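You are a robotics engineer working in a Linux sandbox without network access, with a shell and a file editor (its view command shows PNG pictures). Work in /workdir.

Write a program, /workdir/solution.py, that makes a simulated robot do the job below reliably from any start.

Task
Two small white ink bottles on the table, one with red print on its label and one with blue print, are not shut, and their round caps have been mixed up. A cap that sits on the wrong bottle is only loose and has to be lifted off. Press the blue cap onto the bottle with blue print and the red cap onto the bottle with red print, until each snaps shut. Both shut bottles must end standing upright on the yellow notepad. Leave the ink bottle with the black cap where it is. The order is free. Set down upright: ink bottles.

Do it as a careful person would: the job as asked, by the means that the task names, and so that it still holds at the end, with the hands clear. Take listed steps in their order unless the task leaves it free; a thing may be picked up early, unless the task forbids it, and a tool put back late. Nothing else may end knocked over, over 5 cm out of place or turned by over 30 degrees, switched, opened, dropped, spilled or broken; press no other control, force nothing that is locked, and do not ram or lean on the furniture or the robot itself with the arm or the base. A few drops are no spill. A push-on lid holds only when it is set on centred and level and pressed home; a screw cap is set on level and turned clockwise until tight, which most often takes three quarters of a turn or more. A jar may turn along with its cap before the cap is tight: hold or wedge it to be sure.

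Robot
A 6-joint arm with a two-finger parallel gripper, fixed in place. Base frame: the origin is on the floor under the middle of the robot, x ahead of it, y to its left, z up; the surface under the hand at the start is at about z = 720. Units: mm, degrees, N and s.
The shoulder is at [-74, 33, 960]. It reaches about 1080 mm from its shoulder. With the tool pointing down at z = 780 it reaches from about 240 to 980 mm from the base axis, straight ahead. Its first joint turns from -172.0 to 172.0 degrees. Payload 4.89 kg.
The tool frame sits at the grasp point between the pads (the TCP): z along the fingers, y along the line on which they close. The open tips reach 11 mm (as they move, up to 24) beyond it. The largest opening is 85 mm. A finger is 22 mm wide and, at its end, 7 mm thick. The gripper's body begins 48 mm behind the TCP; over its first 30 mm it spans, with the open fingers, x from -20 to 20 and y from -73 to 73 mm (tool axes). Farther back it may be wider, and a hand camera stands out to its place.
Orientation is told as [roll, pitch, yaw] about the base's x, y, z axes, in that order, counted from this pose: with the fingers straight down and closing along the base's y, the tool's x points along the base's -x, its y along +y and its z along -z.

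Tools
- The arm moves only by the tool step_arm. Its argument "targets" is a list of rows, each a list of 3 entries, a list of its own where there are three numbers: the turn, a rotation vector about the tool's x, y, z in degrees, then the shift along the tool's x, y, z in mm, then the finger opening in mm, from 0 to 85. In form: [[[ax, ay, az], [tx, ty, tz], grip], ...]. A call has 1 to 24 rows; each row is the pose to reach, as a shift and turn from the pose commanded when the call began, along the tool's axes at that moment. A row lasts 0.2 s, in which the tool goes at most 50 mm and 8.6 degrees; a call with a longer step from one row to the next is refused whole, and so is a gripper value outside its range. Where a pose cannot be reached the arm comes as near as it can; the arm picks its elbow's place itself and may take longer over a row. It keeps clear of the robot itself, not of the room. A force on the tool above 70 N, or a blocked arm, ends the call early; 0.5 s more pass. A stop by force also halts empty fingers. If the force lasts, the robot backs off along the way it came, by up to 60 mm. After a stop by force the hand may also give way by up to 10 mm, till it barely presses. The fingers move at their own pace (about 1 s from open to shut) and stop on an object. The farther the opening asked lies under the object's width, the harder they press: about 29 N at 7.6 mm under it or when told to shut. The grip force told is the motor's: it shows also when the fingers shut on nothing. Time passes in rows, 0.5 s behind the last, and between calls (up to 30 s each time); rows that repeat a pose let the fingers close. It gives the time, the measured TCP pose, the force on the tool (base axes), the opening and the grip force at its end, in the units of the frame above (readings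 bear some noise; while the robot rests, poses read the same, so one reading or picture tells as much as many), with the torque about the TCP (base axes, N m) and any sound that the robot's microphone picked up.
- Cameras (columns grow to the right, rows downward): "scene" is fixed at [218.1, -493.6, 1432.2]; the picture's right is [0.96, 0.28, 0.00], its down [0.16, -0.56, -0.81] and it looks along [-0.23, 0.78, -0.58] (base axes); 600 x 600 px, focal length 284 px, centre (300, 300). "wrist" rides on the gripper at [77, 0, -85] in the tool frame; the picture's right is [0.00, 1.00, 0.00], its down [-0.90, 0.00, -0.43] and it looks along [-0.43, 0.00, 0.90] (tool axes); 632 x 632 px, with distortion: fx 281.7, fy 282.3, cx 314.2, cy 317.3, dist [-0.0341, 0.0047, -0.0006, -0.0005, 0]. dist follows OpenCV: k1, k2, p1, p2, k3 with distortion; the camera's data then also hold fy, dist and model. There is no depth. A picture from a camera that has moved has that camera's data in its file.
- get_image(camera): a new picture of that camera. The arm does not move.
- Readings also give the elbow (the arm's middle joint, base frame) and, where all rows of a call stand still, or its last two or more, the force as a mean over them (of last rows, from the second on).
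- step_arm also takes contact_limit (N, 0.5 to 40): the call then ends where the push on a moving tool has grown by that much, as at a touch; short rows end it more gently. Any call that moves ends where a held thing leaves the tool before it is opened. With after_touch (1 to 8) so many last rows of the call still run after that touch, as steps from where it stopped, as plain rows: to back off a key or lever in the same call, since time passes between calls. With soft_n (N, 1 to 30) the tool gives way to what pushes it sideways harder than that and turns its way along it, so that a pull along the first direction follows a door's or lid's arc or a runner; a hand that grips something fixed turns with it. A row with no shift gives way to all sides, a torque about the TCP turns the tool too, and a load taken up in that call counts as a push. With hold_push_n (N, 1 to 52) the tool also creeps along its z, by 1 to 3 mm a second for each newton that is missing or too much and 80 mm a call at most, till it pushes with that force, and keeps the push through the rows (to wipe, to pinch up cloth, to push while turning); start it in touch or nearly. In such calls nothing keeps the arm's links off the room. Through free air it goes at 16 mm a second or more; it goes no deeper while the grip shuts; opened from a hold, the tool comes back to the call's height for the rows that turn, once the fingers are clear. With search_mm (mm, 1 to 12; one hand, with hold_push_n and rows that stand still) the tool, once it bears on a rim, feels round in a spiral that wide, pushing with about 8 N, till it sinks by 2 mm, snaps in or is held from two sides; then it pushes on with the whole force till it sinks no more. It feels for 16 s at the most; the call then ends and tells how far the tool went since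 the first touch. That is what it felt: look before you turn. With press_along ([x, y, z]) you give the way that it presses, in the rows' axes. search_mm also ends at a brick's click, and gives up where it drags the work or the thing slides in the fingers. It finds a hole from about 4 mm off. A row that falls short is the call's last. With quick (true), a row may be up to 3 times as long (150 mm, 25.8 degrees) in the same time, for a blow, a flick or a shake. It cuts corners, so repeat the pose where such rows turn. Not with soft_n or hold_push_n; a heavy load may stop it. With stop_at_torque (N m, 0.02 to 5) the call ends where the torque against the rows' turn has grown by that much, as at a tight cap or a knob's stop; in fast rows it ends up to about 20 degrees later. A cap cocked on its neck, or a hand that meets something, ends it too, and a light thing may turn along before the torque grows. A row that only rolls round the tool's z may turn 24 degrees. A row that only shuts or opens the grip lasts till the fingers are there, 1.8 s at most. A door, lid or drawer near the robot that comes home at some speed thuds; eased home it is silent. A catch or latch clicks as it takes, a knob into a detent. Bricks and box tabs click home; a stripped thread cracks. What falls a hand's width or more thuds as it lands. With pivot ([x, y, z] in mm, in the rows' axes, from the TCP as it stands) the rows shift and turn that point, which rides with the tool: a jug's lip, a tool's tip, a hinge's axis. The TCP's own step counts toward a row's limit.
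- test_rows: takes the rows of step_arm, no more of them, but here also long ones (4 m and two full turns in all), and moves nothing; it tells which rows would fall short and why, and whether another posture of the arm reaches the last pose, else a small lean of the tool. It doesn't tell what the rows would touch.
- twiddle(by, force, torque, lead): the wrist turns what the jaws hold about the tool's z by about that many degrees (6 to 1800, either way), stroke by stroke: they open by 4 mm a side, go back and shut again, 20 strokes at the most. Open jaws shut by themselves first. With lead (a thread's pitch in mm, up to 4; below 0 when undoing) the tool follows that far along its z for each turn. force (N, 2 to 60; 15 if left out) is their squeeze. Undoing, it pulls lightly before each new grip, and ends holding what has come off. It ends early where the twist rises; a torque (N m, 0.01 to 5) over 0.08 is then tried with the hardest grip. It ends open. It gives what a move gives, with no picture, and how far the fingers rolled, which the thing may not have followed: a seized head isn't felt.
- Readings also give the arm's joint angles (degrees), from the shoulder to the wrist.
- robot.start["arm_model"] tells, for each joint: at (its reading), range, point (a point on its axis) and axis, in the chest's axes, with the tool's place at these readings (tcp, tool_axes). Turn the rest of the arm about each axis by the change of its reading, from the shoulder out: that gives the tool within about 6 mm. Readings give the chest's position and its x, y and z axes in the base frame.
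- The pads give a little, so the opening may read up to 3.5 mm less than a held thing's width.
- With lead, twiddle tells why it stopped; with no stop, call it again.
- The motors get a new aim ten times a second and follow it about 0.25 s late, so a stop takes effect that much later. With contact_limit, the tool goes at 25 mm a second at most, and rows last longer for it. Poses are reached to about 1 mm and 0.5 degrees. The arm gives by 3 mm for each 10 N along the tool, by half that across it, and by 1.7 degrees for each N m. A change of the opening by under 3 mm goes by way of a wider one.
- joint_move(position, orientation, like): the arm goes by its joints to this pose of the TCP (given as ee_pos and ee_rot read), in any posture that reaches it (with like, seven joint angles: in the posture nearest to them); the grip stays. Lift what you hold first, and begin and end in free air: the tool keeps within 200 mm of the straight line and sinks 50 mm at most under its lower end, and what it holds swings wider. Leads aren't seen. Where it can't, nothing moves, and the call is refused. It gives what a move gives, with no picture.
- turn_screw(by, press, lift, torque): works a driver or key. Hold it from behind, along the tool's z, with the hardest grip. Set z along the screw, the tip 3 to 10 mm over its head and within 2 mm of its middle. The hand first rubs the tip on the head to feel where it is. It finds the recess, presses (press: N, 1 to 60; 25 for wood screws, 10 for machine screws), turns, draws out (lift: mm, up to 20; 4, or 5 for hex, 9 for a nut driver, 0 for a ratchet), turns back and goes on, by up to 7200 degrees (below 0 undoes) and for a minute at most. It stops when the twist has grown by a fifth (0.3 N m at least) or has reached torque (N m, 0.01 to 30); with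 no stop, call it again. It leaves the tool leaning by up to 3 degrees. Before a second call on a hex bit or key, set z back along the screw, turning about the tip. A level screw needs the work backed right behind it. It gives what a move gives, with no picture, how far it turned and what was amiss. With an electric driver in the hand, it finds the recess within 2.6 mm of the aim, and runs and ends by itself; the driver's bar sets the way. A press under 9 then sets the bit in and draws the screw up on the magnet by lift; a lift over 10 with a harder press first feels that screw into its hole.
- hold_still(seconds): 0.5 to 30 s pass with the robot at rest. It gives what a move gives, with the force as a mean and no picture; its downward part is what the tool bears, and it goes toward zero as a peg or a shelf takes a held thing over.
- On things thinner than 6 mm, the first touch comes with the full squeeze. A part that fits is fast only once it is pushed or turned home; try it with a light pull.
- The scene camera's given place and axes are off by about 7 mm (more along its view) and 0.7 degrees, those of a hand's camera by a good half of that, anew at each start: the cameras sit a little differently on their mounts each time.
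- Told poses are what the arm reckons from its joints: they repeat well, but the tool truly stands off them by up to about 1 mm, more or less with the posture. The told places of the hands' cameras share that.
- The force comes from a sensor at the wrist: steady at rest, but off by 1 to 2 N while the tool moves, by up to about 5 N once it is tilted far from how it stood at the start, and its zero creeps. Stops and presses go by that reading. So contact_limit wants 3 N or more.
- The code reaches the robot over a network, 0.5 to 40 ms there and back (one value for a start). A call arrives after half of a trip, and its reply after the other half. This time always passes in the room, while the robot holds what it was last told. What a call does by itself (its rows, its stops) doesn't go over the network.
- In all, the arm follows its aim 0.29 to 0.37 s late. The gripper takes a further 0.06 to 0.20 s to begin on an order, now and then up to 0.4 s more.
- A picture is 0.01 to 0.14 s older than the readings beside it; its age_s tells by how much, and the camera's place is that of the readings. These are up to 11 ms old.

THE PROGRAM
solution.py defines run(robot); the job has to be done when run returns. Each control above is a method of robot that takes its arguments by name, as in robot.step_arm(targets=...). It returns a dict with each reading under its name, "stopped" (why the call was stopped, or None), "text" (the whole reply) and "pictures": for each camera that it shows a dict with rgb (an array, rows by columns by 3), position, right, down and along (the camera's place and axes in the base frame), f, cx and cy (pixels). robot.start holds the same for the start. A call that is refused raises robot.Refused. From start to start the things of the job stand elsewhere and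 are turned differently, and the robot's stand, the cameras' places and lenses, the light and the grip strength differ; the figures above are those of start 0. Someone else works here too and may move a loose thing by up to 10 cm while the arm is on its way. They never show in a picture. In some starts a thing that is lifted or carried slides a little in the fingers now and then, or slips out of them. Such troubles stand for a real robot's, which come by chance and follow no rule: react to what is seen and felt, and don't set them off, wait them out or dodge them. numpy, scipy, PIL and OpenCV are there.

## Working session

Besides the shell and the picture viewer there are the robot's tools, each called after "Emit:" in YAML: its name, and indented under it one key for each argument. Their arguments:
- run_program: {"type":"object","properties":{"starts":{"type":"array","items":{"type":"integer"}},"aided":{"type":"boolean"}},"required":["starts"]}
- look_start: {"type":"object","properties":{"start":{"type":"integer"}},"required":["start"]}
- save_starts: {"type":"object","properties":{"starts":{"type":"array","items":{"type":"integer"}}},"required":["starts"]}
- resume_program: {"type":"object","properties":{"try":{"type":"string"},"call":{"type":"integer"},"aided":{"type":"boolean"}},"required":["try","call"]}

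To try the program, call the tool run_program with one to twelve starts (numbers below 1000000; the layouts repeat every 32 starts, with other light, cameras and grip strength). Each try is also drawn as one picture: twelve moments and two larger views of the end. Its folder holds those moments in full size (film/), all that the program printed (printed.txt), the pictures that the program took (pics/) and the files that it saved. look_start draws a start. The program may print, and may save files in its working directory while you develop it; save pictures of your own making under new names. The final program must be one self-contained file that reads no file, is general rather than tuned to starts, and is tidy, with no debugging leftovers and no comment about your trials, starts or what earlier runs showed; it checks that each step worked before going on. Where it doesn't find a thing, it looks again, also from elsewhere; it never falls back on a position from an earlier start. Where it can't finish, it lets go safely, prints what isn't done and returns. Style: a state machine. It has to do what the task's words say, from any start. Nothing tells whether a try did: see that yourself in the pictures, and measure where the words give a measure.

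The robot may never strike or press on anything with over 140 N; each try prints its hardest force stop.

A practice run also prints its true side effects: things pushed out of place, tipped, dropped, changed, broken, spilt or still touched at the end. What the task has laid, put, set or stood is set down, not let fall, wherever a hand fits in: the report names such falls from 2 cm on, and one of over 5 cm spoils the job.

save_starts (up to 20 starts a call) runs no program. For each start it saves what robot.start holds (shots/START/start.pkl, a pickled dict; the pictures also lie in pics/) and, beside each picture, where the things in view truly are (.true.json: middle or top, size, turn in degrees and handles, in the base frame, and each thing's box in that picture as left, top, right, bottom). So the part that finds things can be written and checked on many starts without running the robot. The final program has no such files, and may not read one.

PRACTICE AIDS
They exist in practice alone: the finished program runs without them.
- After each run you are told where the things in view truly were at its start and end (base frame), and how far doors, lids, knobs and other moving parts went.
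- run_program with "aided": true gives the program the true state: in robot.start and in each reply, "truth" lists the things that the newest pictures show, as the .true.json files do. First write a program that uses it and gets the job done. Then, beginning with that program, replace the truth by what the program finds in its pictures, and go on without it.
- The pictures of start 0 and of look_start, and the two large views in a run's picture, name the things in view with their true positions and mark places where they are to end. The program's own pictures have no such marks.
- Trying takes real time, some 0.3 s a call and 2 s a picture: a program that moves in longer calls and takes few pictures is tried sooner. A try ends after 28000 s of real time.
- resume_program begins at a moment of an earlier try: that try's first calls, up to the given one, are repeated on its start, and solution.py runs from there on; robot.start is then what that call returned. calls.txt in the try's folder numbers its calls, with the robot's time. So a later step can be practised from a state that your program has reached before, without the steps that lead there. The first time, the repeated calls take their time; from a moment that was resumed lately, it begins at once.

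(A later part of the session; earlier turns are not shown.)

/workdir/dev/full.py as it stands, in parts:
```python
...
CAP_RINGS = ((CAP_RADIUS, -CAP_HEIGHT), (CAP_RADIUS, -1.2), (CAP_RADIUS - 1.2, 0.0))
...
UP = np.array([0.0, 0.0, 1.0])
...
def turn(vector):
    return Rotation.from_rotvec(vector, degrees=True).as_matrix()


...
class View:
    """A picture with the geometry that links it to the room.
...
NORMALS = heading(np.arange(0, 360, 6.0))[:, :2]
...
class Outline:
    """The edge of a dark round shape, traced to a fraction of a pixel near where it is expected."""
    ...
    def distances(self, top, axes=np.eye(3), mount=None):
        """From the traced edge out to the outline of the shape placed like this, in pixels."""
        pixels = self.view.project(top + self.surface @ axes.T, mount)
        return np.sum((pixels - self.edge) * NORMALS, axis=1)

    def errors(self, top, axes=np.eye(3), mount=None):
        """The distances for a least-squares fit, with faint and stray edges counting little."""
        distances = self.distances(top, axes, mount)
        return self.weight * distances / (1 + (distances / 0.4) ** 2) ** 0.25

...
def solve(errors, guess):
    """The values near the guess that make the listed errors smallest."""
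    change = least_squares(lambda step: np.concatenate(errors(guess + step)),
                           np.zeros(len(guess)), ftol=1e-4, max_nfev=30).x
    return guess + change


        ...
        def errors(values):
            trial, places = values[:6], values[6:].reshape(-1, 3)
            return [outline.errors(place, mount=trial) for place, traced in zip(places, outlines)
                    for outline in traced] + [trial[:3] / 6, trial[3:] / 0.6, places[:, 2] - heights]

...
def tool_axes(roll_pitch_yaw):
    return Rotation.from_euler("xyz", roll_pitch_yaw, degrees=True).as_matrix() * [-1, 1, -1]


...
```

```bash
cd /workdir && cat dev/p3_job.py
```

```text
# ---------------------------------------------------------------- the job

CAP_OPENING = 52.0              # finger opening round a cap
TILTS = (0.0, 6.0, 12.0, 18.0, 24.0, 30.0, 36.0)
CARRY_Z = TABLE_Z + 18.0        # a carried bottle's foot: just over the pad and the flat things
TOUCH = 3.0
SURVEY_Z = 1020.0
NECK_PLAY = 0.55                # how far off centre a cap still drops over the neck


@dataclass
class Held:
    """What the fingers hold: always by the cap."""
    colour: str
    top: np.ndarray             # middle of the cap's top, in the tool's axes
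    axes: np.ndarray            # the cap's axes, in the tool's
    with_bottle: bool = False


def grip_pose(cap_top, yaw, tilt, tip_gap):
    """The pose in which the shut fingertips end `tip_gap` over a cap's lower edge."""
    ahead = min(6.0, tilt / 4)
    height = tip_gap + FINGER_HALF_WIDTH * np.sin(np.radians(tilt)) - CAP_HEIGHT
    return pose_with(UP * tip_length(2 * CAP_RADIUS),
                     cap_top + ahead * heading(yaw) + height * UP, yaw, tilt)


class Job:
    """The state machine. Each state is a method that returns the name of the next one."""

    def __init__(self, robot):
        self.robot, self.arm = robot, Arm(robot)
        self.mount, self.calibrated = np.zeros(6), False
        self.things, self.pad, self.held = [], None, None
        self.shut = set()       # colours whose cap has snapped
        self.colour = None      # the colour being worked on
        self.centre = None      # where to begin looking
        self.visits = Counter()

    def run(self):
        state = "survey"
        while state != "end":
            self.visits[state] += 1
            if state != "give_up" and (self.visits[state] > 40 or self.visits["recover"] > 14):
                state = "give_up"
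            try:
                state = getattr(self, state)()
            except (Trouble, self.robot.Refused) as trouble:
                print(f"{state}: {trouble}")
                state = "end" if state == "give_up" else "recover"

    # ------------------------------------------------------------ what is known

    def bottle(self, colour):
        return next((thing for thing in self.things if thing.label == colour), None)

    def cap(self, colour):
        return next((thing for thing in self.things if thing.cap == colour), None)

    def others(self, *these):
        return [thing for thing in self.things if all(thing is not this for this in these)]

    def on_pad(self, thing):
        return self.pad is not None and self.pad.margin(thing.top) > BOTTLE_RADIUS + 2

    def level_of(self, thing):
        """The height of a thing's top when it stands upright where it is."""
        raised = self.pad is not None and self.pad.margin(thing.top) > 0
        return TABLE_Z + thing.height + PAD_THICKNESS * raised

    def unfinished(self):
        problems = []
        for colour in COLOURS:
            bottle = self.bottle(colour)
            if colour not in self.shut:
                problems.append(f"the {colour} bottle isn't shut")
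            if bottle is None or not self.on_pad(bottle):
                problems.append(f"the {colour} bottle doesn't stand on the notepad")
        return problems

    def note(self, seen):
        """Enter a sighting, in place of whatever it shows to be out of date."""
        for old in list(self.things):
            if gap(old.top, seen.top) < 15 and old.is_bottle and seen.is_bottle:
                seen.label = seen.label or old.label
            if (gap(old.top, seen.top) < 25 or (seen.cap and old.cap == seen.cap)
                    or (seen.label and old.label == seen.label)):
                self.things = self.others(old)
        self.things.append(seen)

    # ------------------------------------------------------------ looking and moving

    def picture(self):
        picture = self.robot.get_image(camera="wrist")["pictures"]["wrist"]
        hand = (self.arm.position, self.arm.axes, self.arm.width, self.held is not None)
        return View(picture, self.mount, hand)

    def look(self):
        """Take a picture and enter what it shows. Returns (view, things seen)."""
        view = self.picture()
        seen = find_things(view, but=self.held and self.held.colour)
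        for thing in seen:
            if thing.label or not thing.cap == "black":
                pass
            self.note(thing)
        return view, seen

    def travel(self, goal):
        """Go to a pose over the bottles, rising first where the hand is among them."""
        raised = hovering(self.arm.aim, self.arm.opening)
        if raised.position[2] > self.arm.aim.position[2] + 1:
            self.arm.move(raised, pace=12)
        self.arm.move(hovering(goal, self.arm.opening), pace=25 if self.held else 45)

    def viewpoint(self, target, back, up, side=0.0, yaw=None, tilts=(0.0, 10.0, 20.0, 30.0)):
        """A pose whose camera is `back` short of a target, or as little farther as reach needs."""
        yaw = self.arm.outward(target) if yaw is None else yaw
        for extra in range(0, 260, 15):
            eye = target - (back + extra) * heading(yaw) + side * heading(yaw + 90.0) + up * UP
            for tilt in tilts:
                pose = hovering(pose_with(CAMERA, eye, yaw, tilt), self.arm.opening)
                rise = pose.position[2] + (pose.axes @ CAMERA)[2] - target[2]
                shows = np.degrees(np.arctan2(back + extra + 20, rise)) < tilt + 28
                if self.arm.reaches(pose) and (shows or extra == 0):
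                    return pose
        raise Trouble("found no place to look from")

    def sweep(self):
        """Poses from which to search the table, nearest to the last sign of the job first."""
        middle = self.arm.outward(self.centre)
        for swing in (0, -24, 24, -48, 48):
            for distance, tilt in ((570, 0.0), (740, 12.0)):
                yaw = middle + swing
                pose = Pose(at_height(self.arm.shoulder + distance * heading(yaw), SURVEY_Z),
                            yaw, tilt)
                if self.arm.reaches(pose):
                    yield pose

    def look_at_pad(self, guess):
        """Measure the pad from close by; it is None afterwards if it didn't show whole."""
        self.pad = None
        for back, up, swing in ((90, 330, 0), (130, 380, 0), (90, 330, 30), (90, 330, -30)):
            self.travel(self.viewpoint(guess, back, up, yaw=self.arm.outward(guess) + swing))
            view, _ = self.look()
            found = find_pad(view, guess, 400)
            if found is None:
                return
            if found[1]:
                self.pad = found[0]
                return
            guess = found[0].middle

    def approach(self, thing):
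        """Look at a thing from above its surroundings. Returns it as it is seen now."""
        def same(other):
            return (other.cap == thing.cap and other.is_bottle == thing.is_bottle
                    and other.label in (None, thing.label) and gap(other.top, thing.top) < 130)

        for up in (250, 330):
            self.travel(self.viewpoint(thing.top, 105, up))
            matches = [other for other in self.look()[1] if same(other)]
            if matches:
                seen = min(matches, key=lambda other: (other.label is None, gap(other.top, thing.top)))
                if seen.label == thing.label:
                    return seen
        raise Trouble("a thing isn't where it was seen")

    def measure(self, thing, yaw, tilt):
        """Triangulate a thing from two sides, with the hand turned as it will be for the work."""
        views = []
        for side in (-50, 50):
            self.travel(self.viewpoint(thing.top, 35, 130, side, yaw, (tilt,)))
            views.append(self.picture())
        top, outlines = fit_round(views, thing.rings, thing.top, 20.0, (7.0, 3.0, 1.5, 1.5))
        if min(outline.support(top) for outline in outlines) < 0.6:
            raise Trouble("a thing has moved")
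        thing.top = top
        return views

    def stance(self, poses_for, tilts, avoid):
        """The (yaw, tilt) that reaches the poses made by poses_for(swing, tilt) with most room."""
        choices = []
        for tilt, swing in itertools.product(tilts, range(-90, 91, 15)):
            poses = poses_for(swing, tilt)
            if all(self.arm.reaches(pose) and self.arm.reaches(pose.shifted(70 * UP))
                   for pose in poses):
                room = min(hand_clearance(pose, CAP_OPENING, avoid) for pose in poses)
                choices.append((min(room, 15.0) - 0.02 * abs(swing) - 0.2 * tilt,
                                poses[0].yaw, tilt))
        if not choices:
            raise Trouble("out of reach")
        return max(choices)[1:]

    def stance_at(self, top, tilts, avoid):
        return self.stance(lambda swing, tilt: [
            grip_pose(top, self.arm.outward(top) + swing, tilt, 1.0)], tilts, avoid)

    def grasp(self, thing, tilt):
        """Take hold of a thing by its cap, with the hand at least this tilted."""
        yaw, tilt = self.stance_at(thing.top, [t for t in TILTS if t >= tilt], self.others(thing))
        self.arm.opening = CAP_OPENING
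        views = self.measure(thing, yaw, tilt)
        goal = grip_pose(thing.top, yaw, tilt, 0.8 if thing.is_bottle else 1.8)
        self.travel(goal)
        if self.arm.move(goal, pace=5, contact=5.0, trust=0.5):
            raise Trouble("the fingers met something on the way down")
        views.append(self.picture())
        top, outlines = fit_round(views, CAP_RINGS, thing.top, 20.0, (2.5, 1.5))
        if outlines[-1].support(top) < 0.6:
            raise Trouble("the cap isn't between the fingers")
        self.arm.fingers(0)
        if abs(self.arm.width - 2 * CAP_RADIUS) > 3.5:
            raise Trouble("the fingers didn't close on the cap")
        axes = self.arm.axes
        self.held = Held(thing.cap, axes.T @ (top - self.arm.position), axes.T)

    def see_held(self, view):
        """Update where the held cap sits in the fingers."""
        position, axes = view.hand[:2]
        top, cap_axes = position + axes @ self.held.top, axes @ self.held.axes
        height = top[2]
        for search in (5.0, 2.5, 1.5):
            outline = Outline(view, CAP_RINGS, top, search, cap_axes)
            outline.weight *= np.abs(NORMALS[:, 1]) > 0.55
            top = solve(lambda p: [outline.errors(p, cap_axes), [(p[2] - height) / 0.1]], top)
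        self.held.top = axes.T @ (top - position)
        return outline.support(top, cap_axes)

    def carrying(self, top, yaw=None):
        """The pose that brings the held cap's top to this point."""
        aim = self.arm.aim
        return pose_with(self.held.top, top, aim.yaw if yaw is None else yaw, aim.tilt)

    def held_top(self):
        return self.arm.position + self.arm.axes @ self.held.top

    def shift_held_to(self, top, **options):
        """Bring the held cap's top to a point without turning the hand."""
        return self.arm.move(
            self.arm.aim._replace(position=top - self.arm.axes @ self.held.top), **options)

    def release(self):
        self.arm.fingers(CAP_OPENING)
        self.held = None
        self.travel(self.arm.aim)

    # ------------------------------------------------------------ states

    def survey(self):
        """Find both bottles, both caps and the pad."""
        if self.centre is None:
            scene = View(self.robot.start["pictures"]["scene"], np.zeros(6))
            found = find_pad(scene, self.arm.shoulder, 1200)
            self.centre = found[0].middle if found else self.arm.position
        self.arm.opening = 85.0
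        self.things, self.pad = [], None
        for count, pose in enumerate(self.sweep(), 1):
            self.travel(pose)
            view, _ = self.look()
            found = self.pad is None and find_pad(view, view.eye, 700)
            if found and found[1]:
                self.pad = found[0]
            elif found and count > 1:
                self.look_at_pad(found[0].middle)
            for thing in list(self.things):
                if (count > 1 and thing.is_bottle and not thing.label and thing.cap != "black"
                        and not all(self.bottle(colour) for colour in COLOURS)):
                    self.travel(self.viewpoint(thing.top, 130, 260))
                    self.things = self.others(thing)
                    self.look()
            known = self.pad and all(self.bottle(c) and self.cap(c) for c in COLOURS)
            if known and count > 1 and (self.cap("black") or count > 5):
                self.centre = self.pad.middle
                return "plan" if self.calibrated else "calibrate"
        raise Trouble("not all things were found")

    def calibrate(self):
        """Learn the wrist camera's true mount by looking at one cap from several poses."""
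        cap = min((self.cap(colour) for colour in COLOURS),
                  key=lambda thing: abs(gap(thing.top, self.arm.shoulder) - 600))
        cap = self.approach(cap)
        views, sightings = [], []
        for back, up, side, swing, tilt in ((70, 150, 0, 70, 0), (10, 140, 70, 0, 0),
                                            (10, 140, -70, 0, 0), (110, 150, 0, 0, 20),
                                            (70, 150, 0, -70, 0), (90, 240, 0, 0, 0)):
            self.travel(self.viewpoint(cap.top, back, up, side, self.arm.outward(cap.top) + swing,
                                       (tilt, tilt + 10.0)))
            view, seen = self.look()
            sightings += [(view, thing) for thing in seen if thing.cap]
        tracks = []
        for colour in (*COLOURS, "black"):
            thing = self.cap(colour)
            shown = [view for view, seen in sightings
                     if seen.cap == colour and gap(seen.top, thing.top) < 14]
            if len(shown) > 1:
                tracks.append((thing, self.level_of(thing), shown))
        if max((len(shown) for _, _, shown in tracks), default=0) < 5 or (
                calibrate(self.mount, tracks) < 0.8):
            self.mount[:] = 0
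            raise Trouble("the camera couldn't be calibrated")
        self.calibrated = True
        return "plan"

    def plan(self):
        """Choose the next piece of work from what is known."""
        if not all(self.bottle(colour) and self.cap(colour) for colour in COLOURS):
            return "survey"
        self.shut = {colour for colour in self.shut if self.bottle(colour).cap == colour}
        for wanted, state in ((lambda c: self.bottle(c).cap == c and c not in self.shut, "push_cap"),
                              (lambda c: self.bottle(c).cap is None, "take_cap"),
                              (lambda c: c not in self.shut, "take_cap"),
                              (lambda c: not self.on_pad(self.bottle(c)), "take_bottle")):
            due = [colour for colour in COLOURS if wanted(colour)]
            if due:
                self.colour = due[0]
                return state
        return "verify"

    def take_cap(self):
        """Pick the cap off the table or off the wrong bottle."""
        bottle = self.bottle(self.colour)
        tilt = 0.0
        if bottle.cap is None:
            bottle = self.approach(bottle)
            _, tilt = self.stance_at(bottle.top + 3 * UP, TILTS, self.others(bottle))
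        cap = self.approach(self.cap(self.colour))
        self.grasp(cap, tilt)
        self.arm.lift(16, pace=3)
        self.things = self.others(cap)
        if cap.is_bottle:
            self.things.append(Thing(cap.top + (RIM_HEIGHT - CAPPED_HEIGHT) * UP, None, True,
                                     cap.label))
        return "set_cap" if self.bottle(self.colour).cap is None else "park_cap"

    def set_cap(self):
        """Lower the held cap over the neck of its bottle, feeling for the centre if it must."""
        bottle = self.bottle(self.colour)
        yaw, tilt = self.stance_at(bottle.top + 3 * UP, (self.arm.aim.tilt,), self.others(bottle))
        views = self.measure(bottle, yaw, tilt)
        self.see_held(views[-1])
        on_rim = bottle.top + CAP_HEIGHT * UP
        self.travel(self.carrying(on_rim))
        self.shift_held_to(on_rim + 5 * UP, pace=6)
        steps = np.arange(-3, 3.01, 0.1)
        offsets = np.stack(np.meshgrid(steps, steps), -1)
        odds = (1 + np.sum(offsets ** 2, -1) / 0.6 ** 2) ** -2.0
        for _ in range(12):
            best = ndimage.gaussian_filter(odds, NECK_PLAY / 0.2)
            target = on_rim + at_height(offsets[np.unravel_index(best.argmax(), best.shape)], 0)
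            for height in (3.2, 2.0):
                self.shift_held_to(target + height * UP, pace=2, trust=0.5)
            touched = self.shift_held_to(target - 6 * UP, pace=1.0, contact=TOUCH, trust=0.3)
            here = self.held_top()
            if not touched or here[2] < on_rim[2] - 4.5:
                return "press_cap"
            miss = np.linalg.norm(offsets - (here - on_rim)[:2], axis=-1)
            odds *= np.clip((miss - NECK_PLAY) / 0.4 + 0.5, 0.03, 1)
            on_rim[2] = here[2]
            self.arm.lift(2, pace=2, trust=0)
        raise Trouble("the cap doesn't go over the neck")

    def press_cap(self):
        """Press the held cap home until it snaps."""
        bottle = self.bottle(self.colour)
        self.arm.lift(-8, pace=1.5, contact=TOUCH)
        seat = self.arm.aim
        snapped = self.arm.heard_snap()
        for depth in (4, 7, 9, 11):
            self.arm.move(seat.shifted(-depth * UP), pace=1, trust=0)
            snapped = snapped or self.arm.heard_snap()
            if self.arm.reading["ft_force"][2] > (14 if snapped else 26):
                break
        self.arm.move(seat.shifted(-2 * UP), pace=3, trust=0)
        bottle.top = at_height(self.held_top(), bottle.top[2] + CAPPED_HEIGHT - RIM_HEIGHT)
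        bottle.cap = self.colour
        if snapped:
            self.shut.add(self.colour)
        self.release()
        return "plan"

    def pad_spots(self, bottle):
        """A place on the pad for this bottle that leaves one for the other, and the way there."""
        steps = np.arange(-100, 101, 8.0)
        grid = np.stack(np.meshgrid(steps, steps), -1).reshape(-1, 2)
        spots = self.pad.middle[:2] + grid @ self.pad.axes
        spots = spots[self.pad.margin(spots) > BOTTLE_RADIUS + 12]
        cost = (np.maximum(np.linalg.norm(spots - self.arm.shoulder[:2], axis=1) - 860, 0)
                + np.maximum(55 - self.pad.margin(spots), 0) * 0.8
                + 0.03 * np.linalg.norm(spots - self.arm.shoulder[:2], axis=1))
        for other in self.others(bottle):
            cost += 20 * np.maximum(74 - np.linalg.norm(spots - other.top[:2], axis=1), 0)
        waiting = [self.bottle(c) for c in COLOURS if not self.on_pad(self.bottle(c))]
        if len(waiting) > 1:
            apart = np.linalg.norm(spots[:, None] - spots[None], axis=-1) > 76
            cost = cost + np.min(np.where(apart, cost, 1e4), axis=1)
        return at_height(spots[np.argmin(cost)], self.pad.middle[2] + CAPPED_HEIGHT)

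    def take_bottle(self):
        """Lift a shut bottle by its cap, which also shows that the cap holds."""
        self.arm.opening = 85.0
        self.look_at_pad(self.pad.middle)
        if self.pad is None or self.bottle(self.colour) is None:
            raise Trouble("the notepad isn't where it was")
        bottle = self.approach(self.bottle(self.colour))
        self.spot = self.pad_spots(bottle)
        _, tilt = self.stance_at(self.spot, TILTS, self.others(bottle))
        self.grasp(bottle, tilt)
        self.things = self.others(bottle)
        self.shift_held_to(at_height(bottle.top, CARRY_Z + CAPPED_HEIGHT), pace=3)
        if read_label(self.picture(), self.held_top() - CAPPED_HEIGHT * UP) != self.colour:
            self.shut.discard(self.colour)
            self.things.append(Thing(bottle.top + (RIM_HEIGHT - CAPPED_HEIGHT) * UP, None, True,
                                     bottle.label))
            return "set_cap"
        self.held.with_bottle = True
        return "carry_bottle"

    def carry_bottle(self):
        """Carry the bottle low round the other things and stand it on the pad."""
        start, first_yaw = self.held_top(), self.arm.aim.yaw
        yaw, _ = self.stance_at(self.spot, (self.arm.aim.tilt,), self.things)
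        corners = route(start, self.spot, [(thing.top, 2 * BOTTLE_RADIUS + 18)
                                           for thing in self.things])
        if corners is None:
            raise Trouble("the way to the notepad is blocked")
        lengths = np.cumsum([gap(a, b) for a, b in zip([start] + corners, corners)])
        for corner, share in zip(corners, lengths / max(lengths[-1], 1e-6)):
            self.arm.move(self.carrying(at_height(corner, start[2]),
                                        first_yaw + share * (yaw - first_yaw)), pace=15)
        self.picture()
        if not self.shift_held_to(self.spot - 6 * UP, pace=1.5, contact=TOUCH):
            raise Trouble("the bottle didn't meet the notepad")
        self.things.append(Thing(self.held_top(), self.colour, True, self.colour))
        self.release()
        return "plan"

    def verify(self):
        """See that both bottles stand on the pad with their own caps."""
        self.arm.opening = 85.0
        middle = self.pad.middle
        self.things = [thing for thing in self.things if thing.cap not in COLOURS]
        self.look_at_pad(middle)
        if self.unfinished():
            return "survey"
        print("Both bottles are shut and stand on the notepad.")
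        return "end"

    def recover(self):
        return "give_up"

    def give_up(self):
        print("Not done: " + "; ".join(self.unfinished()))
        return "end"


def run(robot):
    Job(robot).run()
```

```bash
cd /workdir && ls runs runs/006_start0 runs/006_start0/pics && cut -c1-230 runs/006_start0/printed.txt | sed -n '60,150p'
```

```text
runs:
002_start0
003_start0
004_start0
005_start0
006_start0

runs/006_start0:
calls.txt
film
film.png
log.pkl
pics
printed.txt
solution.py

runs/006_start0/pics:
000_scene.json
000_scene.png
000_wrist.json
000_wrist.png
002_wrist.json
002_wrist.png
005_wrist.json
005_wrist.png
007_wrist.json
007_wrist.png
009_wrist.json
009_wrist.png
012_wrist.json
012_wrist.png
014_wrist.json
014_wrist.png
016_wrist.json
016_wrist.png
019_wrist.json
019_wrist.png
021_wrist.json
021_wrist.png
024_wrist.json
024_wrist.png
026_wrist.json
026_wrist.png
029_wrist.json
029_wrist.png
031_wrist.json
031_wrist.png
033_wrist.json
033_wrist.png
036_wrist.json
036_wrist.png
038_wrist.json
038_wrist.png
040_wrist.json
040_wrist.png
043_wrist.json
043_wrist.png
045_wrist.json
045_wrist.png
047_wrist.json
047_wrist.png
051_wrist.json
051_wrist.png
057_wrist.json
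057_wrist.png
059_wrist.json
059_wrist.png
     saw [('blue', 'B', 'red', [200.8, 480.7, 778.5]), ('red', '-', None, [301.3, 670.7, 733.4])]
  #37 44.3 p[260.8, 507.0, 824.1] r[-0.3, 0.0, 73.8] f[-0.2, -0.1, 0.2] g52.4/0 
  #38 picture
  #39 45.6 p[164.3, 534.7, 823.9] r[-0.5, -0.1, 73.8] f[0.1, -0.3, 0.0] g52.4/0 
  #40 picture
     measured blue [200.43 481.15 777.94]
  #41 46.8 p[201.0, 481.6, 818.2] r[-0.2, -0.2, 73.8] f[-0.5, 0.3, -0.1] g52.4/0 
  #42 48.6 p[199.9, 481.1, 789.1] r[-0.3, -0.1, 73.8] f[-0.2, -0.4, 0.4] g52.4/0 
  #43 picture
  #44 50.4 p[199.9, 481.0, 789.2] r[-0.3, -0.1, 73.8] f[0.0, -0.2, 0.8] g31.5/28 ['mean force: [-0.09, -0.46, 0.78]']
     grasped [-0.31 -0.45 11.01]
  #45 52.2 p[199.9, 481.1, 804.6] r[-0.3, -0.1, 73.8] f[0.0, -0.1, -0.4] g31.5/29  TRUE cap in hand [ 1.06 -0.31 17.6 ] tilt 0
STATE set_cap blue
  #46 53.3 p[200.2, 480.7, 822.5] r[-0.3, -0.1, 73.8] f[-0.2, 0.1, -0.6] g31.5/29  TRUE cap in hand [ 0.76  0.09 17.5 ] tilt 0
  #47 55.0 p[192.9, 601.9, 822.6] r[0.2, 0.0, 82.1] f[0.2, -0.4, 0.4] g31.2/28  TRUE cap in hand [ 0.88 -0.28 15.6 ] tilt 1
  #48 picture
  #49 56.5 p[94.0, 614.3, 823.3] r[0.2, 0.0, 82.2] f[0.5, -0.1, 0.2] g31.2/29  TRUE cap in hand [ 1.42  0.76 15.3 ] tilt 1
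  #50 picture
     measured None [137.56 565.99 776.63]
     held [-1.52 -0.08 10.98] 0.45
  #51 57.8 p[137.3, 564.7, 821.9] r[0.3, 0.0, 82.1] f[0.1, 0.1, -0.3] g31.2/29  TRUE cap in hand [ 0.73  0.12 14.9 ] tilt 1
  #52 59.1 p[137.4, 564.5, 806.4] r[0.2, 0.0, 82.1] f[0.1, -0.1, 0.5] g31.2/29  TRUE cap in hand [ 0.55  0.27 15.4 ] tilt 1
  #53 60.2 p[137.5, 564.4, 804.3] r[0.2, 0.0, 82.1] f[-0.2, -0.2, 0.2] g31.2/28  TRUE cap in hand [ 0.46  0.39 15.3 ] tilt 1
  #54 61.1 p[137.3, 564.6, 802.6] r[0.2, 0.0, 82.1] f[-0.2, -0.4, 0.1] g31.2/29  TRUE cap in hand [ 1.63  0.02 15.6 ] tilt 1
  #55 63.3 p[137.5, 565.1, 798.1] r[0.2, 0.0, 82.1] f[-0.2, -0.3, 0.4] g31.2/28 ['stopped in row 8: the force on the tool changed by as much as was aske'] TRUE cap in hand [ 1.16  0.29 15.1 ] tilt 1
  #56 64.2 p[137.3, 565.0, 800.0] r[0.2, 0.0, 82.1] f[0.0, 0.2, -0.2] g31.2/29  TRUE cap in hand [ 1.03  0.11 15.  ] tilt 1
  #57 65.1 p[137.7, 564.0, 801.0] r[0.2, 0.0, 82.1] f[0.0, -0.1, -0.2] g31.2/29  TRUE cap in hand [ 1.09  0.5  15.  ] tilt 1
  #58 66.0 p[137.3, 565.0, 799.9] r[0.2, 0.0, 82.1] f[0.1, -0.4, -0.1] g31.2/28  TRUE cap in hand [ 1.03  0.11 14.9 ] tilt 1
  #59 67.5 p[137.4, 564.6, 798.0] r[0.2, 0.0, 82.1] f[-0.5, 0.1, 0.1] g31.2/28 ['stopped in row 5: the force on the tool changed by as much as was aske'] TRUE cap in hand [ 0.65  0.26 15.  ] tilt 1
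  #60 68.4 p[136.5, 564.3, 799.8] r[0.2, 0.0, 82.1] f[0.4, -0.1, -0.4] g31.2/29  TRUE cap in hand [ 1.36  0.26 14.8 ] tilt 1
  #61 69.2 p[136.8, 563.6, 800.8] r[0.2, 0.0, 82.1] f[-0.1, 0.0, -0.1] g31.2/29  TRUE cap in hand [ 1.69  0.52 14.8 ] tilt 1
  #62 70.1 p[136.7, 564.1, 800.1] r[0.2, 0.0, 82.1] f[-0.2, -0.8, -0.4] g31.2/28  TRUE cap in hand [ 1.19  0.49 15.1 ] tilt 1
  #63 71.8 p[136.9, 564.4, 798.1] r[0.2, 0.0, 82.1] f[0.1, 0.0, 0.3] g31.2/28 ['stopped in row 6: the force on the tool changed by as much as was aske'] TRUE cap in hand [ 1.51  0.65 15.1 ] tilt 1
  #64 72.7 p[136.7, 564.4, 800.1] r[0.2, 0.0, 82.1] f[0.3, 0.4, -0.1] g31.2/28  TRUE cap in hand [ 1.48  0.45 15.1 ] tilt 1
  #65 73.6 p[137.1, 563.3, 801.0] r[0.2, 0.0, 82.1] f[0.0, 0.2, -0.5] g31.2/29  TRUE cap in hand [ 1.3  -0.13 15.  ] tilt 1
  #66 74.4 p[138.2, 563.7, 800.1] r[0.2, 0.0, 82.1] f[0.1, -0.1, -0.2] g31.2/29  TRUE cap in hand [ 0.72  0.05 15.1 ] tilt 1
  #67 76.1 p[138.1, 564.0, 798.1] r[0.2, 0.0, 82.1] f[0.0, -0.4, 0.6] g31.2/29 ['stopped in row 6: the force on the tool changed by as much as was aske'] TRUE cap in hand [ 1.   -0.09 15.1 ] tilt 1
  #68 77.0 p[137.9, 563.7, 799.9] r[0.2, 0.0, 82.1] f[0.0, -0.2, -0.4] g31.2/29  TRUE cap in hand [ 0.68 -0.25 14.9 ] tilt 1
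  #69 77.8 p[137.0, 563.7, 801.1] r[0.2, 0.0, 82.1] f[-0.3, 0.0, -0.4] g31.2/29  TRUE cap in hand [ 0.69 -0.15 15.1 ] tilt 1
  #70 78.7 p[137.0, 563.5, 800.0] r[0.2, 0.0, 82.1] f[0.1, -0.1, -0.1] g31.2/29  TRUE cap in hand [ 0.5  -0.12 15.  ] tilt 1
  #71 80.3 p[137.2, 563.9, 798.1] r[0.2, 0.0, 82.1] f[0.0, 0.3, 0.6] g31.2/29 ['stopped in row 5: the force on the tool changed by as much as was aske'] TRUE cap in hand [ 0.92  0.02 15.1 ] tilt 1
  #72 81.2 p[137.0, 564.0, 799.9] r[0.2, 0.0, 82.1] f[-0.1, 0.2, -0.2] g31.2/28  TRUE cap in hand [ 0.99 -0.19 14.9 ] tilt 1
  #73 82.1 p[136.5, 565.5, 801.0] r[0.2, 0.0, 82.1] f[0.1, -0.3, -0.2] g31.2/29  TRUE cap in hand [ 1.55  0.24 15.  ] tilt 1
  #74 82.9 p[136.6, 565.5, 800.3] r[0.2, 0.0, 82.1] f[-0.1, -0.2, 0.1] g31.2/29  TRUE cap in hand [ 0.58  0.47 15.3 ] tilt 1
  #75 84.7 p[136.6, 565.6, 797.9] r[0.2, 0.0, 82.1] f[0.1, 0.1, 0.9] g31.2/29 ['stopped in row 6: the force on the tool changed by as much as was aske'] TRUE cap in hand [ 0.68  0.46 14.9 ] tilt 1
  #76 85.6 p[136.5, 565.5, 799.8] r[0.2, 0.0, 82.1] f[-0.3, 0.4, -0.1] g31.2/29  TRUE cap in hand [ 0.56  0.37 14.8 ] tilt 1
  #77 86.7 p[137.9, 565.1, 800.9] r[0.2, 0.0, 82.1] f[-0.3, 0.3, -0.2] g31.2/29  TRUE cap in hand [ 1.21  0.69 14.9 ] tilt 1
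  #78 87.5 p[138.8, 565.6, 800.2] r[0.2, 0.0, 82.1] f[-0.3, 0.1, -0.3] g31.2/29  TRUE cap in hand [ 1.69  0.52 15.2 ] tilt 1
  #79 89.1 p[138.6, 564.8, 797.8] r[0.2, 0.0, 82.1] f[0.1, 0.2, 0.7] g31.2/28 ['stopped in row 6: the force on the tool changed by as much as was aske'] TRUE cap in hand [ 0.87  0.43 14.8 ] tilt 1
  #80 90.0 p[138.6, 564.7, 800.0] r[0.2, 0.0, 82.1] f[0.0, 0.2, -0.1] g31.2/29  TRUE cap in hand [ 0.78  0.45 15.  ] tilt 1
  #81 91.1 p[136.6, 563.9, 801.1] r[0.2, 0.0, 82.1] f[0.2, 0.1, -0.3] g31.2/29  TRUE cap in hand [ 0.97  0.42 15.1 ] tilt 1
  #82 92.0 p[136.3, 564.9, 800.0] r[0.2, 0.0, 82.1] f[-0.2, -0.1, 0.2] g31.2/28  TRUE cap in hand [ 0.93  0.12 15.  ] tilt 1
  #83 93.6 p[136.5, 565.3, 797.9] r[0.2, 0.0, 82.1] f[0.5, 0.2, 0.8] g31.2/29 ['stopped in row 6: the force on the tool changed by as much as was aske'] TRUE cap in hand [ 1.36  0.26 14.9 ] tilt 1
  #84 94.5 p[136.4, 564.9, 799.8] r[0.2, 0.0, 82.1] f[0.0, 0.1, -0.1] g31.2/29  TRUE cap in hand [ 0.95  0.22 14.8 ] tilt 1
  #85 95.4 p[136.6, 564.3, 800.9] r[0.2, 0.0, 82.1] f[0.3, 0.5, -0.4] g31.2/29  TRUE cap in hand [ 1.37  0.36 14.9 ] tilt 1
  #86 96.2 p[135.9, 564.1, 800.1] r[0.2, 0.0, 82.1] f[0.0, 0.1, -0.2] g31.2/28  TRUE cap in hand [ 1.21  0.69 15.1 ] tilt 1
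  #87 97.8 p[135.8, 564.0, 798.2] r[0.2, 0.0, 82.1] f[0.5, -0.2, 0.6] g31.2/29 ['stopped in row 5: the force on the tool changed by as much as was aske'] TRUE cap in hand [ 1.1  0.6 15.2] tilt 1
  #88 98.7 p[135.6, 564.2, 799.9] r[0.2, 0.0, 82.1] f[0.1, 0.0, -0.2] g31.2/28  TRUE cap in hand [ 1.27  0.38 14.9 ] tilt 1
  #89 99.6 p[137.1, 563.3, 801.0] r[0.2, 0.0, 82.1] f[0.0, 0.3, -0.4] g31.2/28  TRUE cap in hand [ 1.44  0.86 15.  ] tilt 1
  #90 100.5 p[135.8, 563.3, 800.3] r[0.2, 0.0, 82.1] f[-0.1, -0.2, 0.0] g31.2/29  TRUE cap in hand [ 1.26 -0.43 15.3 ] tilt 1
  #91 102.0 p[136.9, 563.7, 798.1] r[0.2, 0.0, 82.1] f[-0.2, -0.1, 0.5] g31.2/28 ['stopped in row 5: the force on the tool changed by as much as was aske'] TRUE cap in hand [ 0.82  0.74 15.1 ] tilt 1
  #92 102.8 p[136.7, 563.5, 800.1] r[0.2, 0.0, 82.1] f[0.0, 0.2, 0.1] g31.2/29  TRUE cap in hand [ 0.59  0.57 15.1 ] tilt 1
  #93 103.9 p[138.2, 566.2, 801.2] r[0.2, 0.0, 82.1] f[0.3, -0.2, -0.3] g31.2/29  TRUE cap in hand [ 1.22 -0.02 15.2 ] tilt 1
  #94 104.8 p[138.2, 565.9, 799.9] r[0.2, 0.0, 82.1] f[0.8, 0.0, 0.0] g31.2/29  TRUE cap in hand [ 0.92  0.02 14.9 ] tilt 1
  #95 106.4 p[138.4, 565.7, 797.8] r[0.2, 0.0, 82.1] f[0.1, 0.1, 1.2] g31.2/28 ['stopped in row 6: the force on the tool changed by as much as was aske'] TRUE cap in hand [ 0.75  0.25 14.8 ] tilt 1
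  #96 107.3 p[138.2, 565.7, 800.0] r[0.2, 0.0, 82.1] f[0.3, 0.1, -0.1] g31.2/29  TRUE cap in hand [ 0.72  0.05 15.  ] tilt 1
  #97 108.4 p[137.8, 563.5, 800.7] r[0.2, 0.0, 82.1] f[0.2, 0.2, -0.5] g31.2/28  TRUE cap in hand [ 1.6   0.53 14.7 ] tilt 1
  #98 109.2 p[138.2, 562.6, 799.9] r[0.2, 0.0, 82.1] f[-0.1, 0.6, -0.4] g31.2/29  TRUE cap in hand [ 0.62  0.06 14.9 ] tilt 1
  #99 110.8 p[138.1, 562.7, 798.2] r[0.2, 0.0, 82.1] f[0.0, 0.2, 0.8] g31.2/29 ['stopped in row 5: the force on the tool changed by as much as was aske'] TRUE cap in hand [ 0.71 -0.05 15.2 ] tilt 1
  #100 111.6 p[138.2, 562.8, 800.1] r[0.2, 0.0, 82.1] f[0.2, 0.4, 0.1] g31.2/29  TRUE cap in hand [ 0.82  0.04 15.1 ] tilt 1
set_cap: the cap doesn't go over the neck
STATE recover blue
STATE give_up blue
Not done: the blue bottle isn't shut; the blue bottle doesn't stand on the notepad; the red bottle isn't shut; the red bottle doesn't stand on the notepad
......................................................................................................................................................................................................................................
cpu 8 visits {'survey': 1, 'calibrate': 1, 'plan': 1, 'take_cap': 1, 'set_cap': 1, 'recover': 1, 'give_up': 1}
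```

```bash
cd /workdir && cat > /tmp/v.py <<'E'
import pickle,cv2,numpy as np
L=pickle.load(open('runs/006_start0/log.pkl','rb'))
ims=[]
for e in L:
    if e['n'] in (43,48,50):
        im=cv2.imdecode(e['rgb'],1)[...,::-1]
        ims.append(cv2.resize(im[270:570,165:465],None,fx=2,fy=2,interpolation=cv2.INTER_CUBIC))
cv2.imwrite('/tmp/a.png',np.hstack(ims))
print(L[-1]['truth'])
E
python3 /tmp/v.py
```

```text
[{'name': 'ink refill pot', 'centre': [137.0, 565.0, 748.0], 'size': [44.0, 44.0, 56.0], 'yaw': -46.0, 'tilt': 0, 'foot_top_z': [720.0, 776.0]}, {'name': 'ink refill pot', 'centre': [200.0, 480.0, 748.0], 'size': [44.0, 44.0, 56.0], 'yaw': 0.0, 'tilt': 0, 'foot_top_z': [720.0, 776.0]}, {'name': 'test log pad', 'centre': [198.0, 796.0, 724.0], 'size': [148.0, 210.0, 8.0], 'yaw': -79.0, 'tilt': 0, 'foot_top_z': [720.0, 728.0]}, {'name': 'refill pot cap', 'centre': [93.0, 613.0, 808.0], 'size': [32.0, 32.0, 13.0], 'yaw': 7.0, 'tilt': 1, 'foot_top_z': [801.0, 815.0]}, {'name': 'refill pot cap', 'centre': [300.0, 670.0, 727.0], 'size': [32.0, 32.0, 13.0], 'yaw': 0.0, 'tilt': 0, 'foot_top_z': [720.0, 733.0]}, {'name': 'ruler', 'centre': [-190.0, 588.0, 721.0], 'size': [312.0, 34.0, 3.0], 'yaw': 2.0, 'tilt': 0, 'foot_top_z': [720.0, 723.0]}, {'name': 'refill pot cap', 'centre': [410.0, 490.0, 772.0], 'size': [32.0, 32.0, 13.0], 'yaw': 0.0, 'tilt': 0, 'foot_top_z': [765.0, 779.0]}, {'name': 'ink refill pot', 'centre': [410.0, 490.0, 748.0], 'size': [44.0, 44.0, 56.0], 'yaw': 0.0, 'tilt': 0, 'foot_top_z': [720.0, 776.0]}, {'name': 'paper strip', 'centre': [-176.0, 831.0, 724.0], 'corners': [[-132.0, 980.0, 733.0], [-226.0, 979.0, 720.0], [-222.0, 682.0, 720.0], [-129.0, 683.0, 738.0]], 'top_z': 738.0, 'own_corners': [[-222.0, 682.0, 720.0], [-129.0, 683.0, 738.0], [-132.0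, 980.0, 733.0], [-226.0, 979.0, 720.0]], 'lies_open': 1.0}, {'name': 'pen cup', 'centre': [71.0, 1019.0, 773.0], 'size': [74.0, 74.0, 107.0], 'yaw': 0.0, 'tilt': 0, 'foot_top_z': [720.0, 827.0]}]
```

View /tmp/a.png

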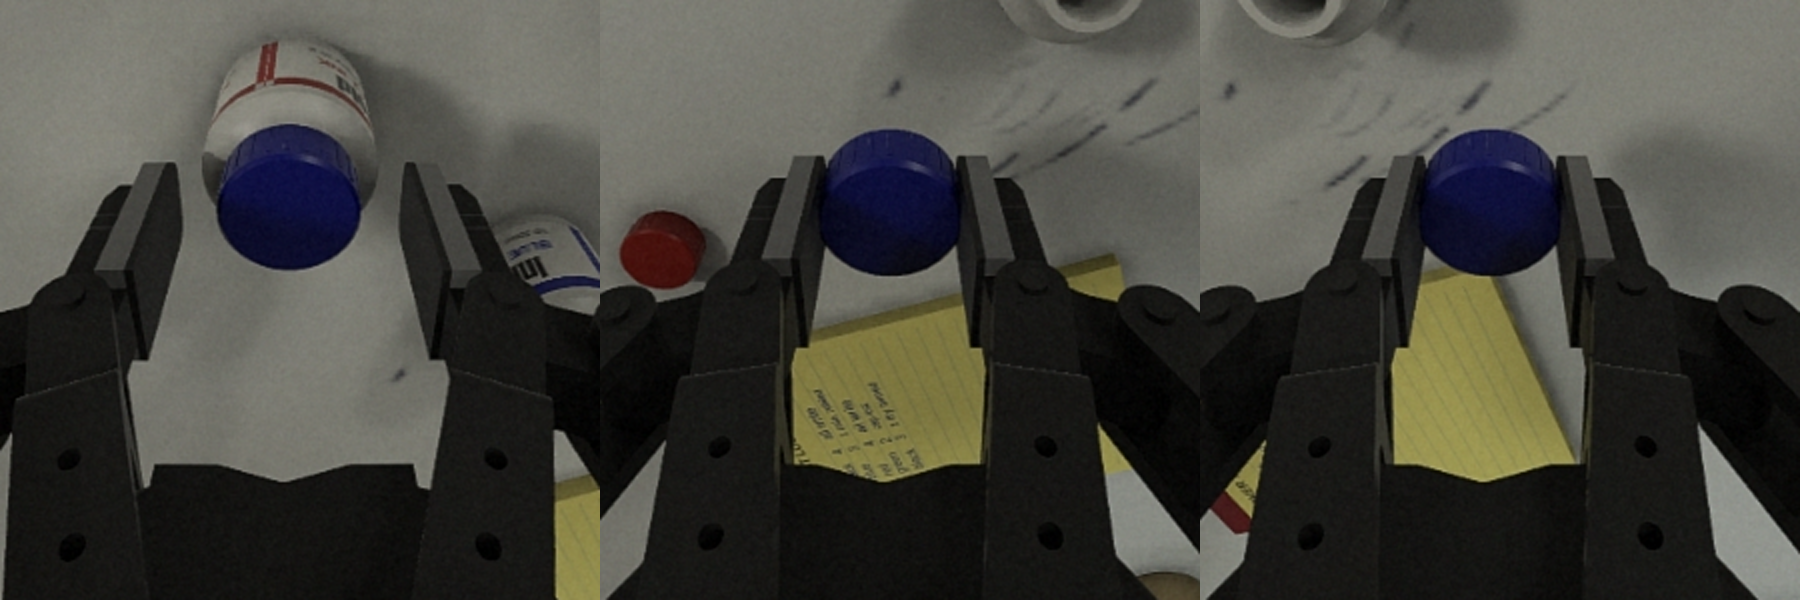

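```bash
cd /workdir && cat > dev/t_held.py <<'E'
import pickle,sys
sys.path.insert(0,'dev')
from full import *
np.set_printoptions(precision=2,suppress=True,linewidth=200)
L=pickle.load(open('runs/006_start0/log.pkl','rb'))
def view_of(e):
    p=dict(e['pic']); p['rgb']=cv2.imdecode(e['rgb'],1)
    r=e['reading']
    return View(p,e['mount'],(np.array(r['ee_pos']),tool_axes(r['ee_rot']),r['grip_width'],e['held'] is not None))
for e in L:
    if e['n'] in (43,48,50):
        v=view_of(e); pos,ax=v.hand[:2]
        for name,lim,tp in (('arcs',.55,0.01),('arcs+tilt',.55,3),('wide',.3,0.01),('wide+tilt',.3,3),('all',-1,0.01),('all+tilt',-1,3)):
            top0=np.array([-0.31,-0.45,11.01]); val=np.r_[top0,0]
            up=ax.T@UP
            place=lambda q:(pos+ax@q[:3], ax@turn([0,q[3],0])@ax.T)
            for s in (6,3,1.5,1.5):
                t,a=place(val)
                o=Outline(v,CAP_RINGS,t,s,a); o.weight*=np.abs(NORMALS[:,1])>lim
                val=solve(lambda q:[o.errors(*place(q)),[0.15*(q[2]-top0[2])/5,0.15*q[3]/tp]],val)
            d=o.distances(*place(val)); w=o.weight>0.3
            print(e['n'],name,val,'n',w.sum(),'rms %.2f'%np.sqrt(np.mean(d[w]**2)))
        print(np.round(d,1)); print(o.weight.round(1))
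E
python3 dev/t_held.py
```

```text
43 arcs [-0.36 -0.55 10.77 -0.  ] n 38 rms 0.12
43 arcs+tilt [-0.37 -0.56 11.2  -1.71] n 38 rms 0.07
43 wide [-0.4  -0.57 10.84 -0.  ] n 49 rms 0.24
43 wide+tilt [-0.36 -0.57 11.09 -1.35] n 49 rms 0.20
43 all [-0.43 -0.56 10.88 -0.  ] n 58 rms 0.23
43 all+tilt [-0.37 -0.57 11.12 -1.39] n 58 rms 0.19
[-0.   0.1 -0.  -0.1 -0.  -0.1 -0.  -0.   0.1 -0.   0.   0.1  0.  -0.  -0.1 -0.  -0.1 -0.1 -0.   0.1  0.1  0.   0.1  0.1 -0.  -0.  -0.  -0.   0.   0.1 -0.  -0.2  0.3  0.4 -0.3 -0.2 -0.1  0.1  0.
 -0.1  0.   0.   0.1  0.1 -0.1 -0.1 -0.1  0.   0.1  0.   0.  -0.1 -0.  -0.1 -0.  -0.   0.5  1.2  1.8  0. ]
[1.  1.  1.  1.  1.  1.  1.  1.  1.  1.  1.  1.  1.  1.  1.  1.  1.  1.  1.  1.  1.  1.  1.  1.  1.  1.  1.  1.  1.  1.  1.  1.  1.  0.  1.  1.  1.  1.  1.  1.  1.  1.  1.  1.  1.  1.  1.  1.  1.
 1.  1.  1.  1.  1.  1.  1.  0.8 0.8 0.  1. ]
48 arcs [-0.3  -0.27  8.92  0.  ] n 38 rms 0.08
48 arcs+tilt [-0.3  -0.27  8.92  0.01] n 38 rms 0.08
48 wide [-0.3  -0.28  8.92  0.  ] n 48 rms 0.17
48 wide+tilt [-0.3  -0.28  8.91  0.03] n 48 rms 0.16
48 all [-0.32 -0.28  8.94 -0.  ] n 55 rms 0.35
48 all+tilt [-0.32 -0.28  8.96 -0.11] n 55 rms 0.36
[ 1.2  1.2  0.8  0.3 -0.4 -0.4  0.   0.   0.1 -0.  -0.  -0.2 -0.  -0.  -0.   0.1 -0.1  0.  -0.  -0.   0.1  0.1 -0.  -0.   0.1 -0.5 -0.4 -0.1  0.4  0.7  0.6  0.5 -0.6 -1.8  0.3 -0.2 -0.1  0.  -0.
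 -0.   0.  -0.1 -0.1  0.1  0.1  0.2  0.1  0.   0.  -0.2 -0.1 -0.1 -0.1 -0.1 -0.1 -0.2  0.3  0.8 -1.8  0.8]
[0.4 0.5 0.5 0.5 0.5 0.5 1.  1.  1.  1.  1.  1.  1.  1.  1.  1.  1.  1.  1.  1.  1.  1.  1.  1.  1.  0.5 0.5 0.4 0.2 0.3 0.3 0.3 0.  0.  1.  1.  1.  1.  1.  1.  1.  1.  1.  1.  1.  1.  1.  1.  1.
 1.  1.  1.  1.  1.  1.  1.  1.  0.3 0.  0.5]
50 arcs [-0.38 -0.    9.16 -0.  ] n 38 rms 0.10
50 arcs+tilt [-0.39 -0.01  9.26 -0.37] n 38 rms 0.09
50 wide [-0.38 -0.01  9.16 -0.  ] n 48 rms 0.17
50 wide+tilt [-0.38 -0.01  9.22 -0.27] n 48 rms 0.18
50 all [-0.39 -0.01  9.18 -0.  ] n 53 rms 0.33
50 all+tilt [-0.4  -0.02  9.29 -0.42] n 52 rms 0.33
[ 1.1  1.1  0.9  0.3 -0.4 -0.4  0.   0.   0.1 -0.   0.1 -0.1 -0.  -0.  -0.1  0.1 -0.   0.  -0.2 -0.   0.1  0.1  0.  -0.1  0.1 -0.7 -0.5  0.   0.4  0.9  0.9  0.6 -0.5 -0.1  0.2 -0.3 -0.2  0.  -0.
  0.   0.  -0.1 -0.1  0.1  0.1  0.2  0.1 -0.1  0.1 -0.1 -0.1 -0.1 -0.1 -0.1 -0.1 -0.2  0.3  0.9 -1.7  0.8]
[0.4 0.6 0.6 0.4 0.6 0.6 1.  1.  1.  1.  1.  1.  1.  1.  1.  1.  1.  1.  1.  1.  1.  1.  1.  1.  1.  0.3 0.5 0.4 0.3 0.2 0.2 0.1 0.1 0.1 1.  1.  1.  1.  1.  1.  1.  1.  1.  1.  1.  1.  1.  1.  1.
 1.  1.  1.  1.  1.  1.  1.  1.  0.1 0.  0.4]
```

```bash
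cd /workdir && cat > /tmp/v.py <<'E'
import pickle,sys
sys.path.insert(0,'dev')
from full import *
np.set_printoptions(precision=3,suppress=True,linewidth=200)
L=pickle.load(open('runs/006_start0/log.pkl','rb'))
print({k:v for k,v in L[3]['pic'].items()})
for e in L:
    p=e['pic']; r=e['reading']; A=tool_axes(r['ee_rot'])
    C=A.T@np.column_stack([p['right'],p['down'],p['along']])
    print(e['n'],A.T@(np.array(p['position'])-r['ee_pos']),Rotation.from_matrix(C).as_euler('xyz',degrees=True),p.get('age_s'))
for s in range(16):
    r=pickle.load(open(f'shots/{s}/start.pkl','rb')); p=r['pictures']['wrist']; A=tool_axes(r['ee_rot'])
    C=A.T@np.column_stack([p['right'],p['down'],p['along']])
    print(s,A.T@(np.array(p['position'])-r['ee_pos']),Rotation.from_matrix(C).as_euler('xyz',degrees=True),p['f'])
E
python3 /tmp/v.py
```

```text
{'position': array([ 122.7,  439.8, 1035.2]), 'right': array([-0.99 ,  0.141, -0.007]), 'down': array([0.124, 0.895, 0.429]), 'along': array([ 0.067,  0.424, -0.903]), 'f': 281.7, 'cx': 314.2, 'cy': 317.3, 'fy': 282.3, 'dist': array([-0.034,  0.005, -0.001, -0.001,  0.   ]), 'model': 'radial', 'age_s': 0.03}
2 [ 76.219   0.035 -83.9  ] [-25.597  -0.056  90.068] 0.025
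4 [ 76.082   0.074 -83.769] [-25.61   -0.131  90.089] 0.046
6 [ 75.938  -0.021 -83.999] [-25.577  -0.034  90.041] 0.048
8 [ 76.109   0.114 -84.037] [-25.605  -0.09   90.108] 0.03
10 [ 75.922   0.347 -83.998] [-25.625  -0.069  90.095] 0.026
12 [ 75.829   0.028 -83.869] [-25.587  -0.037  90.071] 0.043
14 [ 76.044   0.561 -83.862] [-25.569  -0.064  90.083] 0.042
16 [ 76.221   0.149 -83.834] [-25.649  -0.057  90.07 ] 0.023
18 [ 76.038  -0.113 -84.133] [-25.574  -0.104  90.103] 0.019
20 [ 75.874   0.155 -83.868] [-25.594  -0.068  90.083] 0.034
22 [ 76.355  -0.907 -83.933] [-25.446  -0.146  90.081] 0.049
24 [ 75.807  -0.079 -83.868] [-25.62   -0.091  90.096] 0.034
26 [ 76.072   0.331 -84.   ] [-25.564  -0.1    90.101] 0.029
28 [ 76.067  -0.073 -83.662] [-25.556  -0.104  90.02 ] 0.037
30 [ 76.483   0.853 -83.834] [-25.531   0.085  90.121] 0.029
32 [ 76.024   0.116 -83.933] [-25.548  -0.087  90.067] 0.024
34 [ 76.145  -0.206 -84.102] [-25.628  -0.052  90.028] 0.039
36 [ 76.203   0.065 -83.867] [-25.657  -0.044  90.096] 0.044
38 [ 76.06    0.06  -84.001] [-25.566  -0.061  90.064] 0.022
40 [ 75.721  -0.178 -84.034] [-25.573  -0.029  90.085] 0.038
43 [ 75.885  -0.036 -84.034] [-25.593  -0.103  90.088] 0.019
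48 [ 76.045  -0.264 -84.001] [-25.577  -0.062  90.047] 0.049
50 [ 75.974   0.08  -83.8  ] [-25.573  -0.058  90.113] 0.031
0 [ 76.802   0.866 -83.9  ] [-25.55    0.105  90.047] 281.7
1 [ 76.246  -0.5   -83.867] [-25.448   0.     90.   ] 281.7
2 [ 77.047  -1.006 -84.17 ] [-25.379  -0.016  89.964] 281.7
3 [ 77.153   0.947 -84.033] [-25.458  -0.041  90.022] 281.7
4 [ 76.201   0.267 -84.2  ] [-25.504  -0.015  89.863] 281.7
5 [ 77.5   0.3 -84. ] [-25.455  -0.104  90.003] 281.7
6 [ 77.      0.753 -84.001] [-25.371   0.043  89.974] 281.7
7 [ 76.648  -0.766 -84.066] [-25.453   0.135  89.992] 281.7
8 [ 77.147   0.7   -83.965] [-25.525   0.045  90.02 ] 281.7
9 [ 76.2   0.1 -84. ] [-25.486   0.007  89.989] 281.7
10 [ 76.398  -0.787 -84.102] [-25.55    0.013  90.026] 281.7
11 [ 76.454   0.6   -83.834] [-25.435   0.033  89.987] 281.7
12 [ 77.001  -0.912 -84.099] [-25.568  -0.042  90.035] 281.7
13 [ 76.6   0.5 -83.8] [-25.525   0.081  90.021] 281.7
14 [ 76.2   0.5 -83.9] [-25.391   0.007  90.004] 281.7
15 [ 77.854  -0.354 -83.637] [-25.432  -0.055  89.972] 281.7
```

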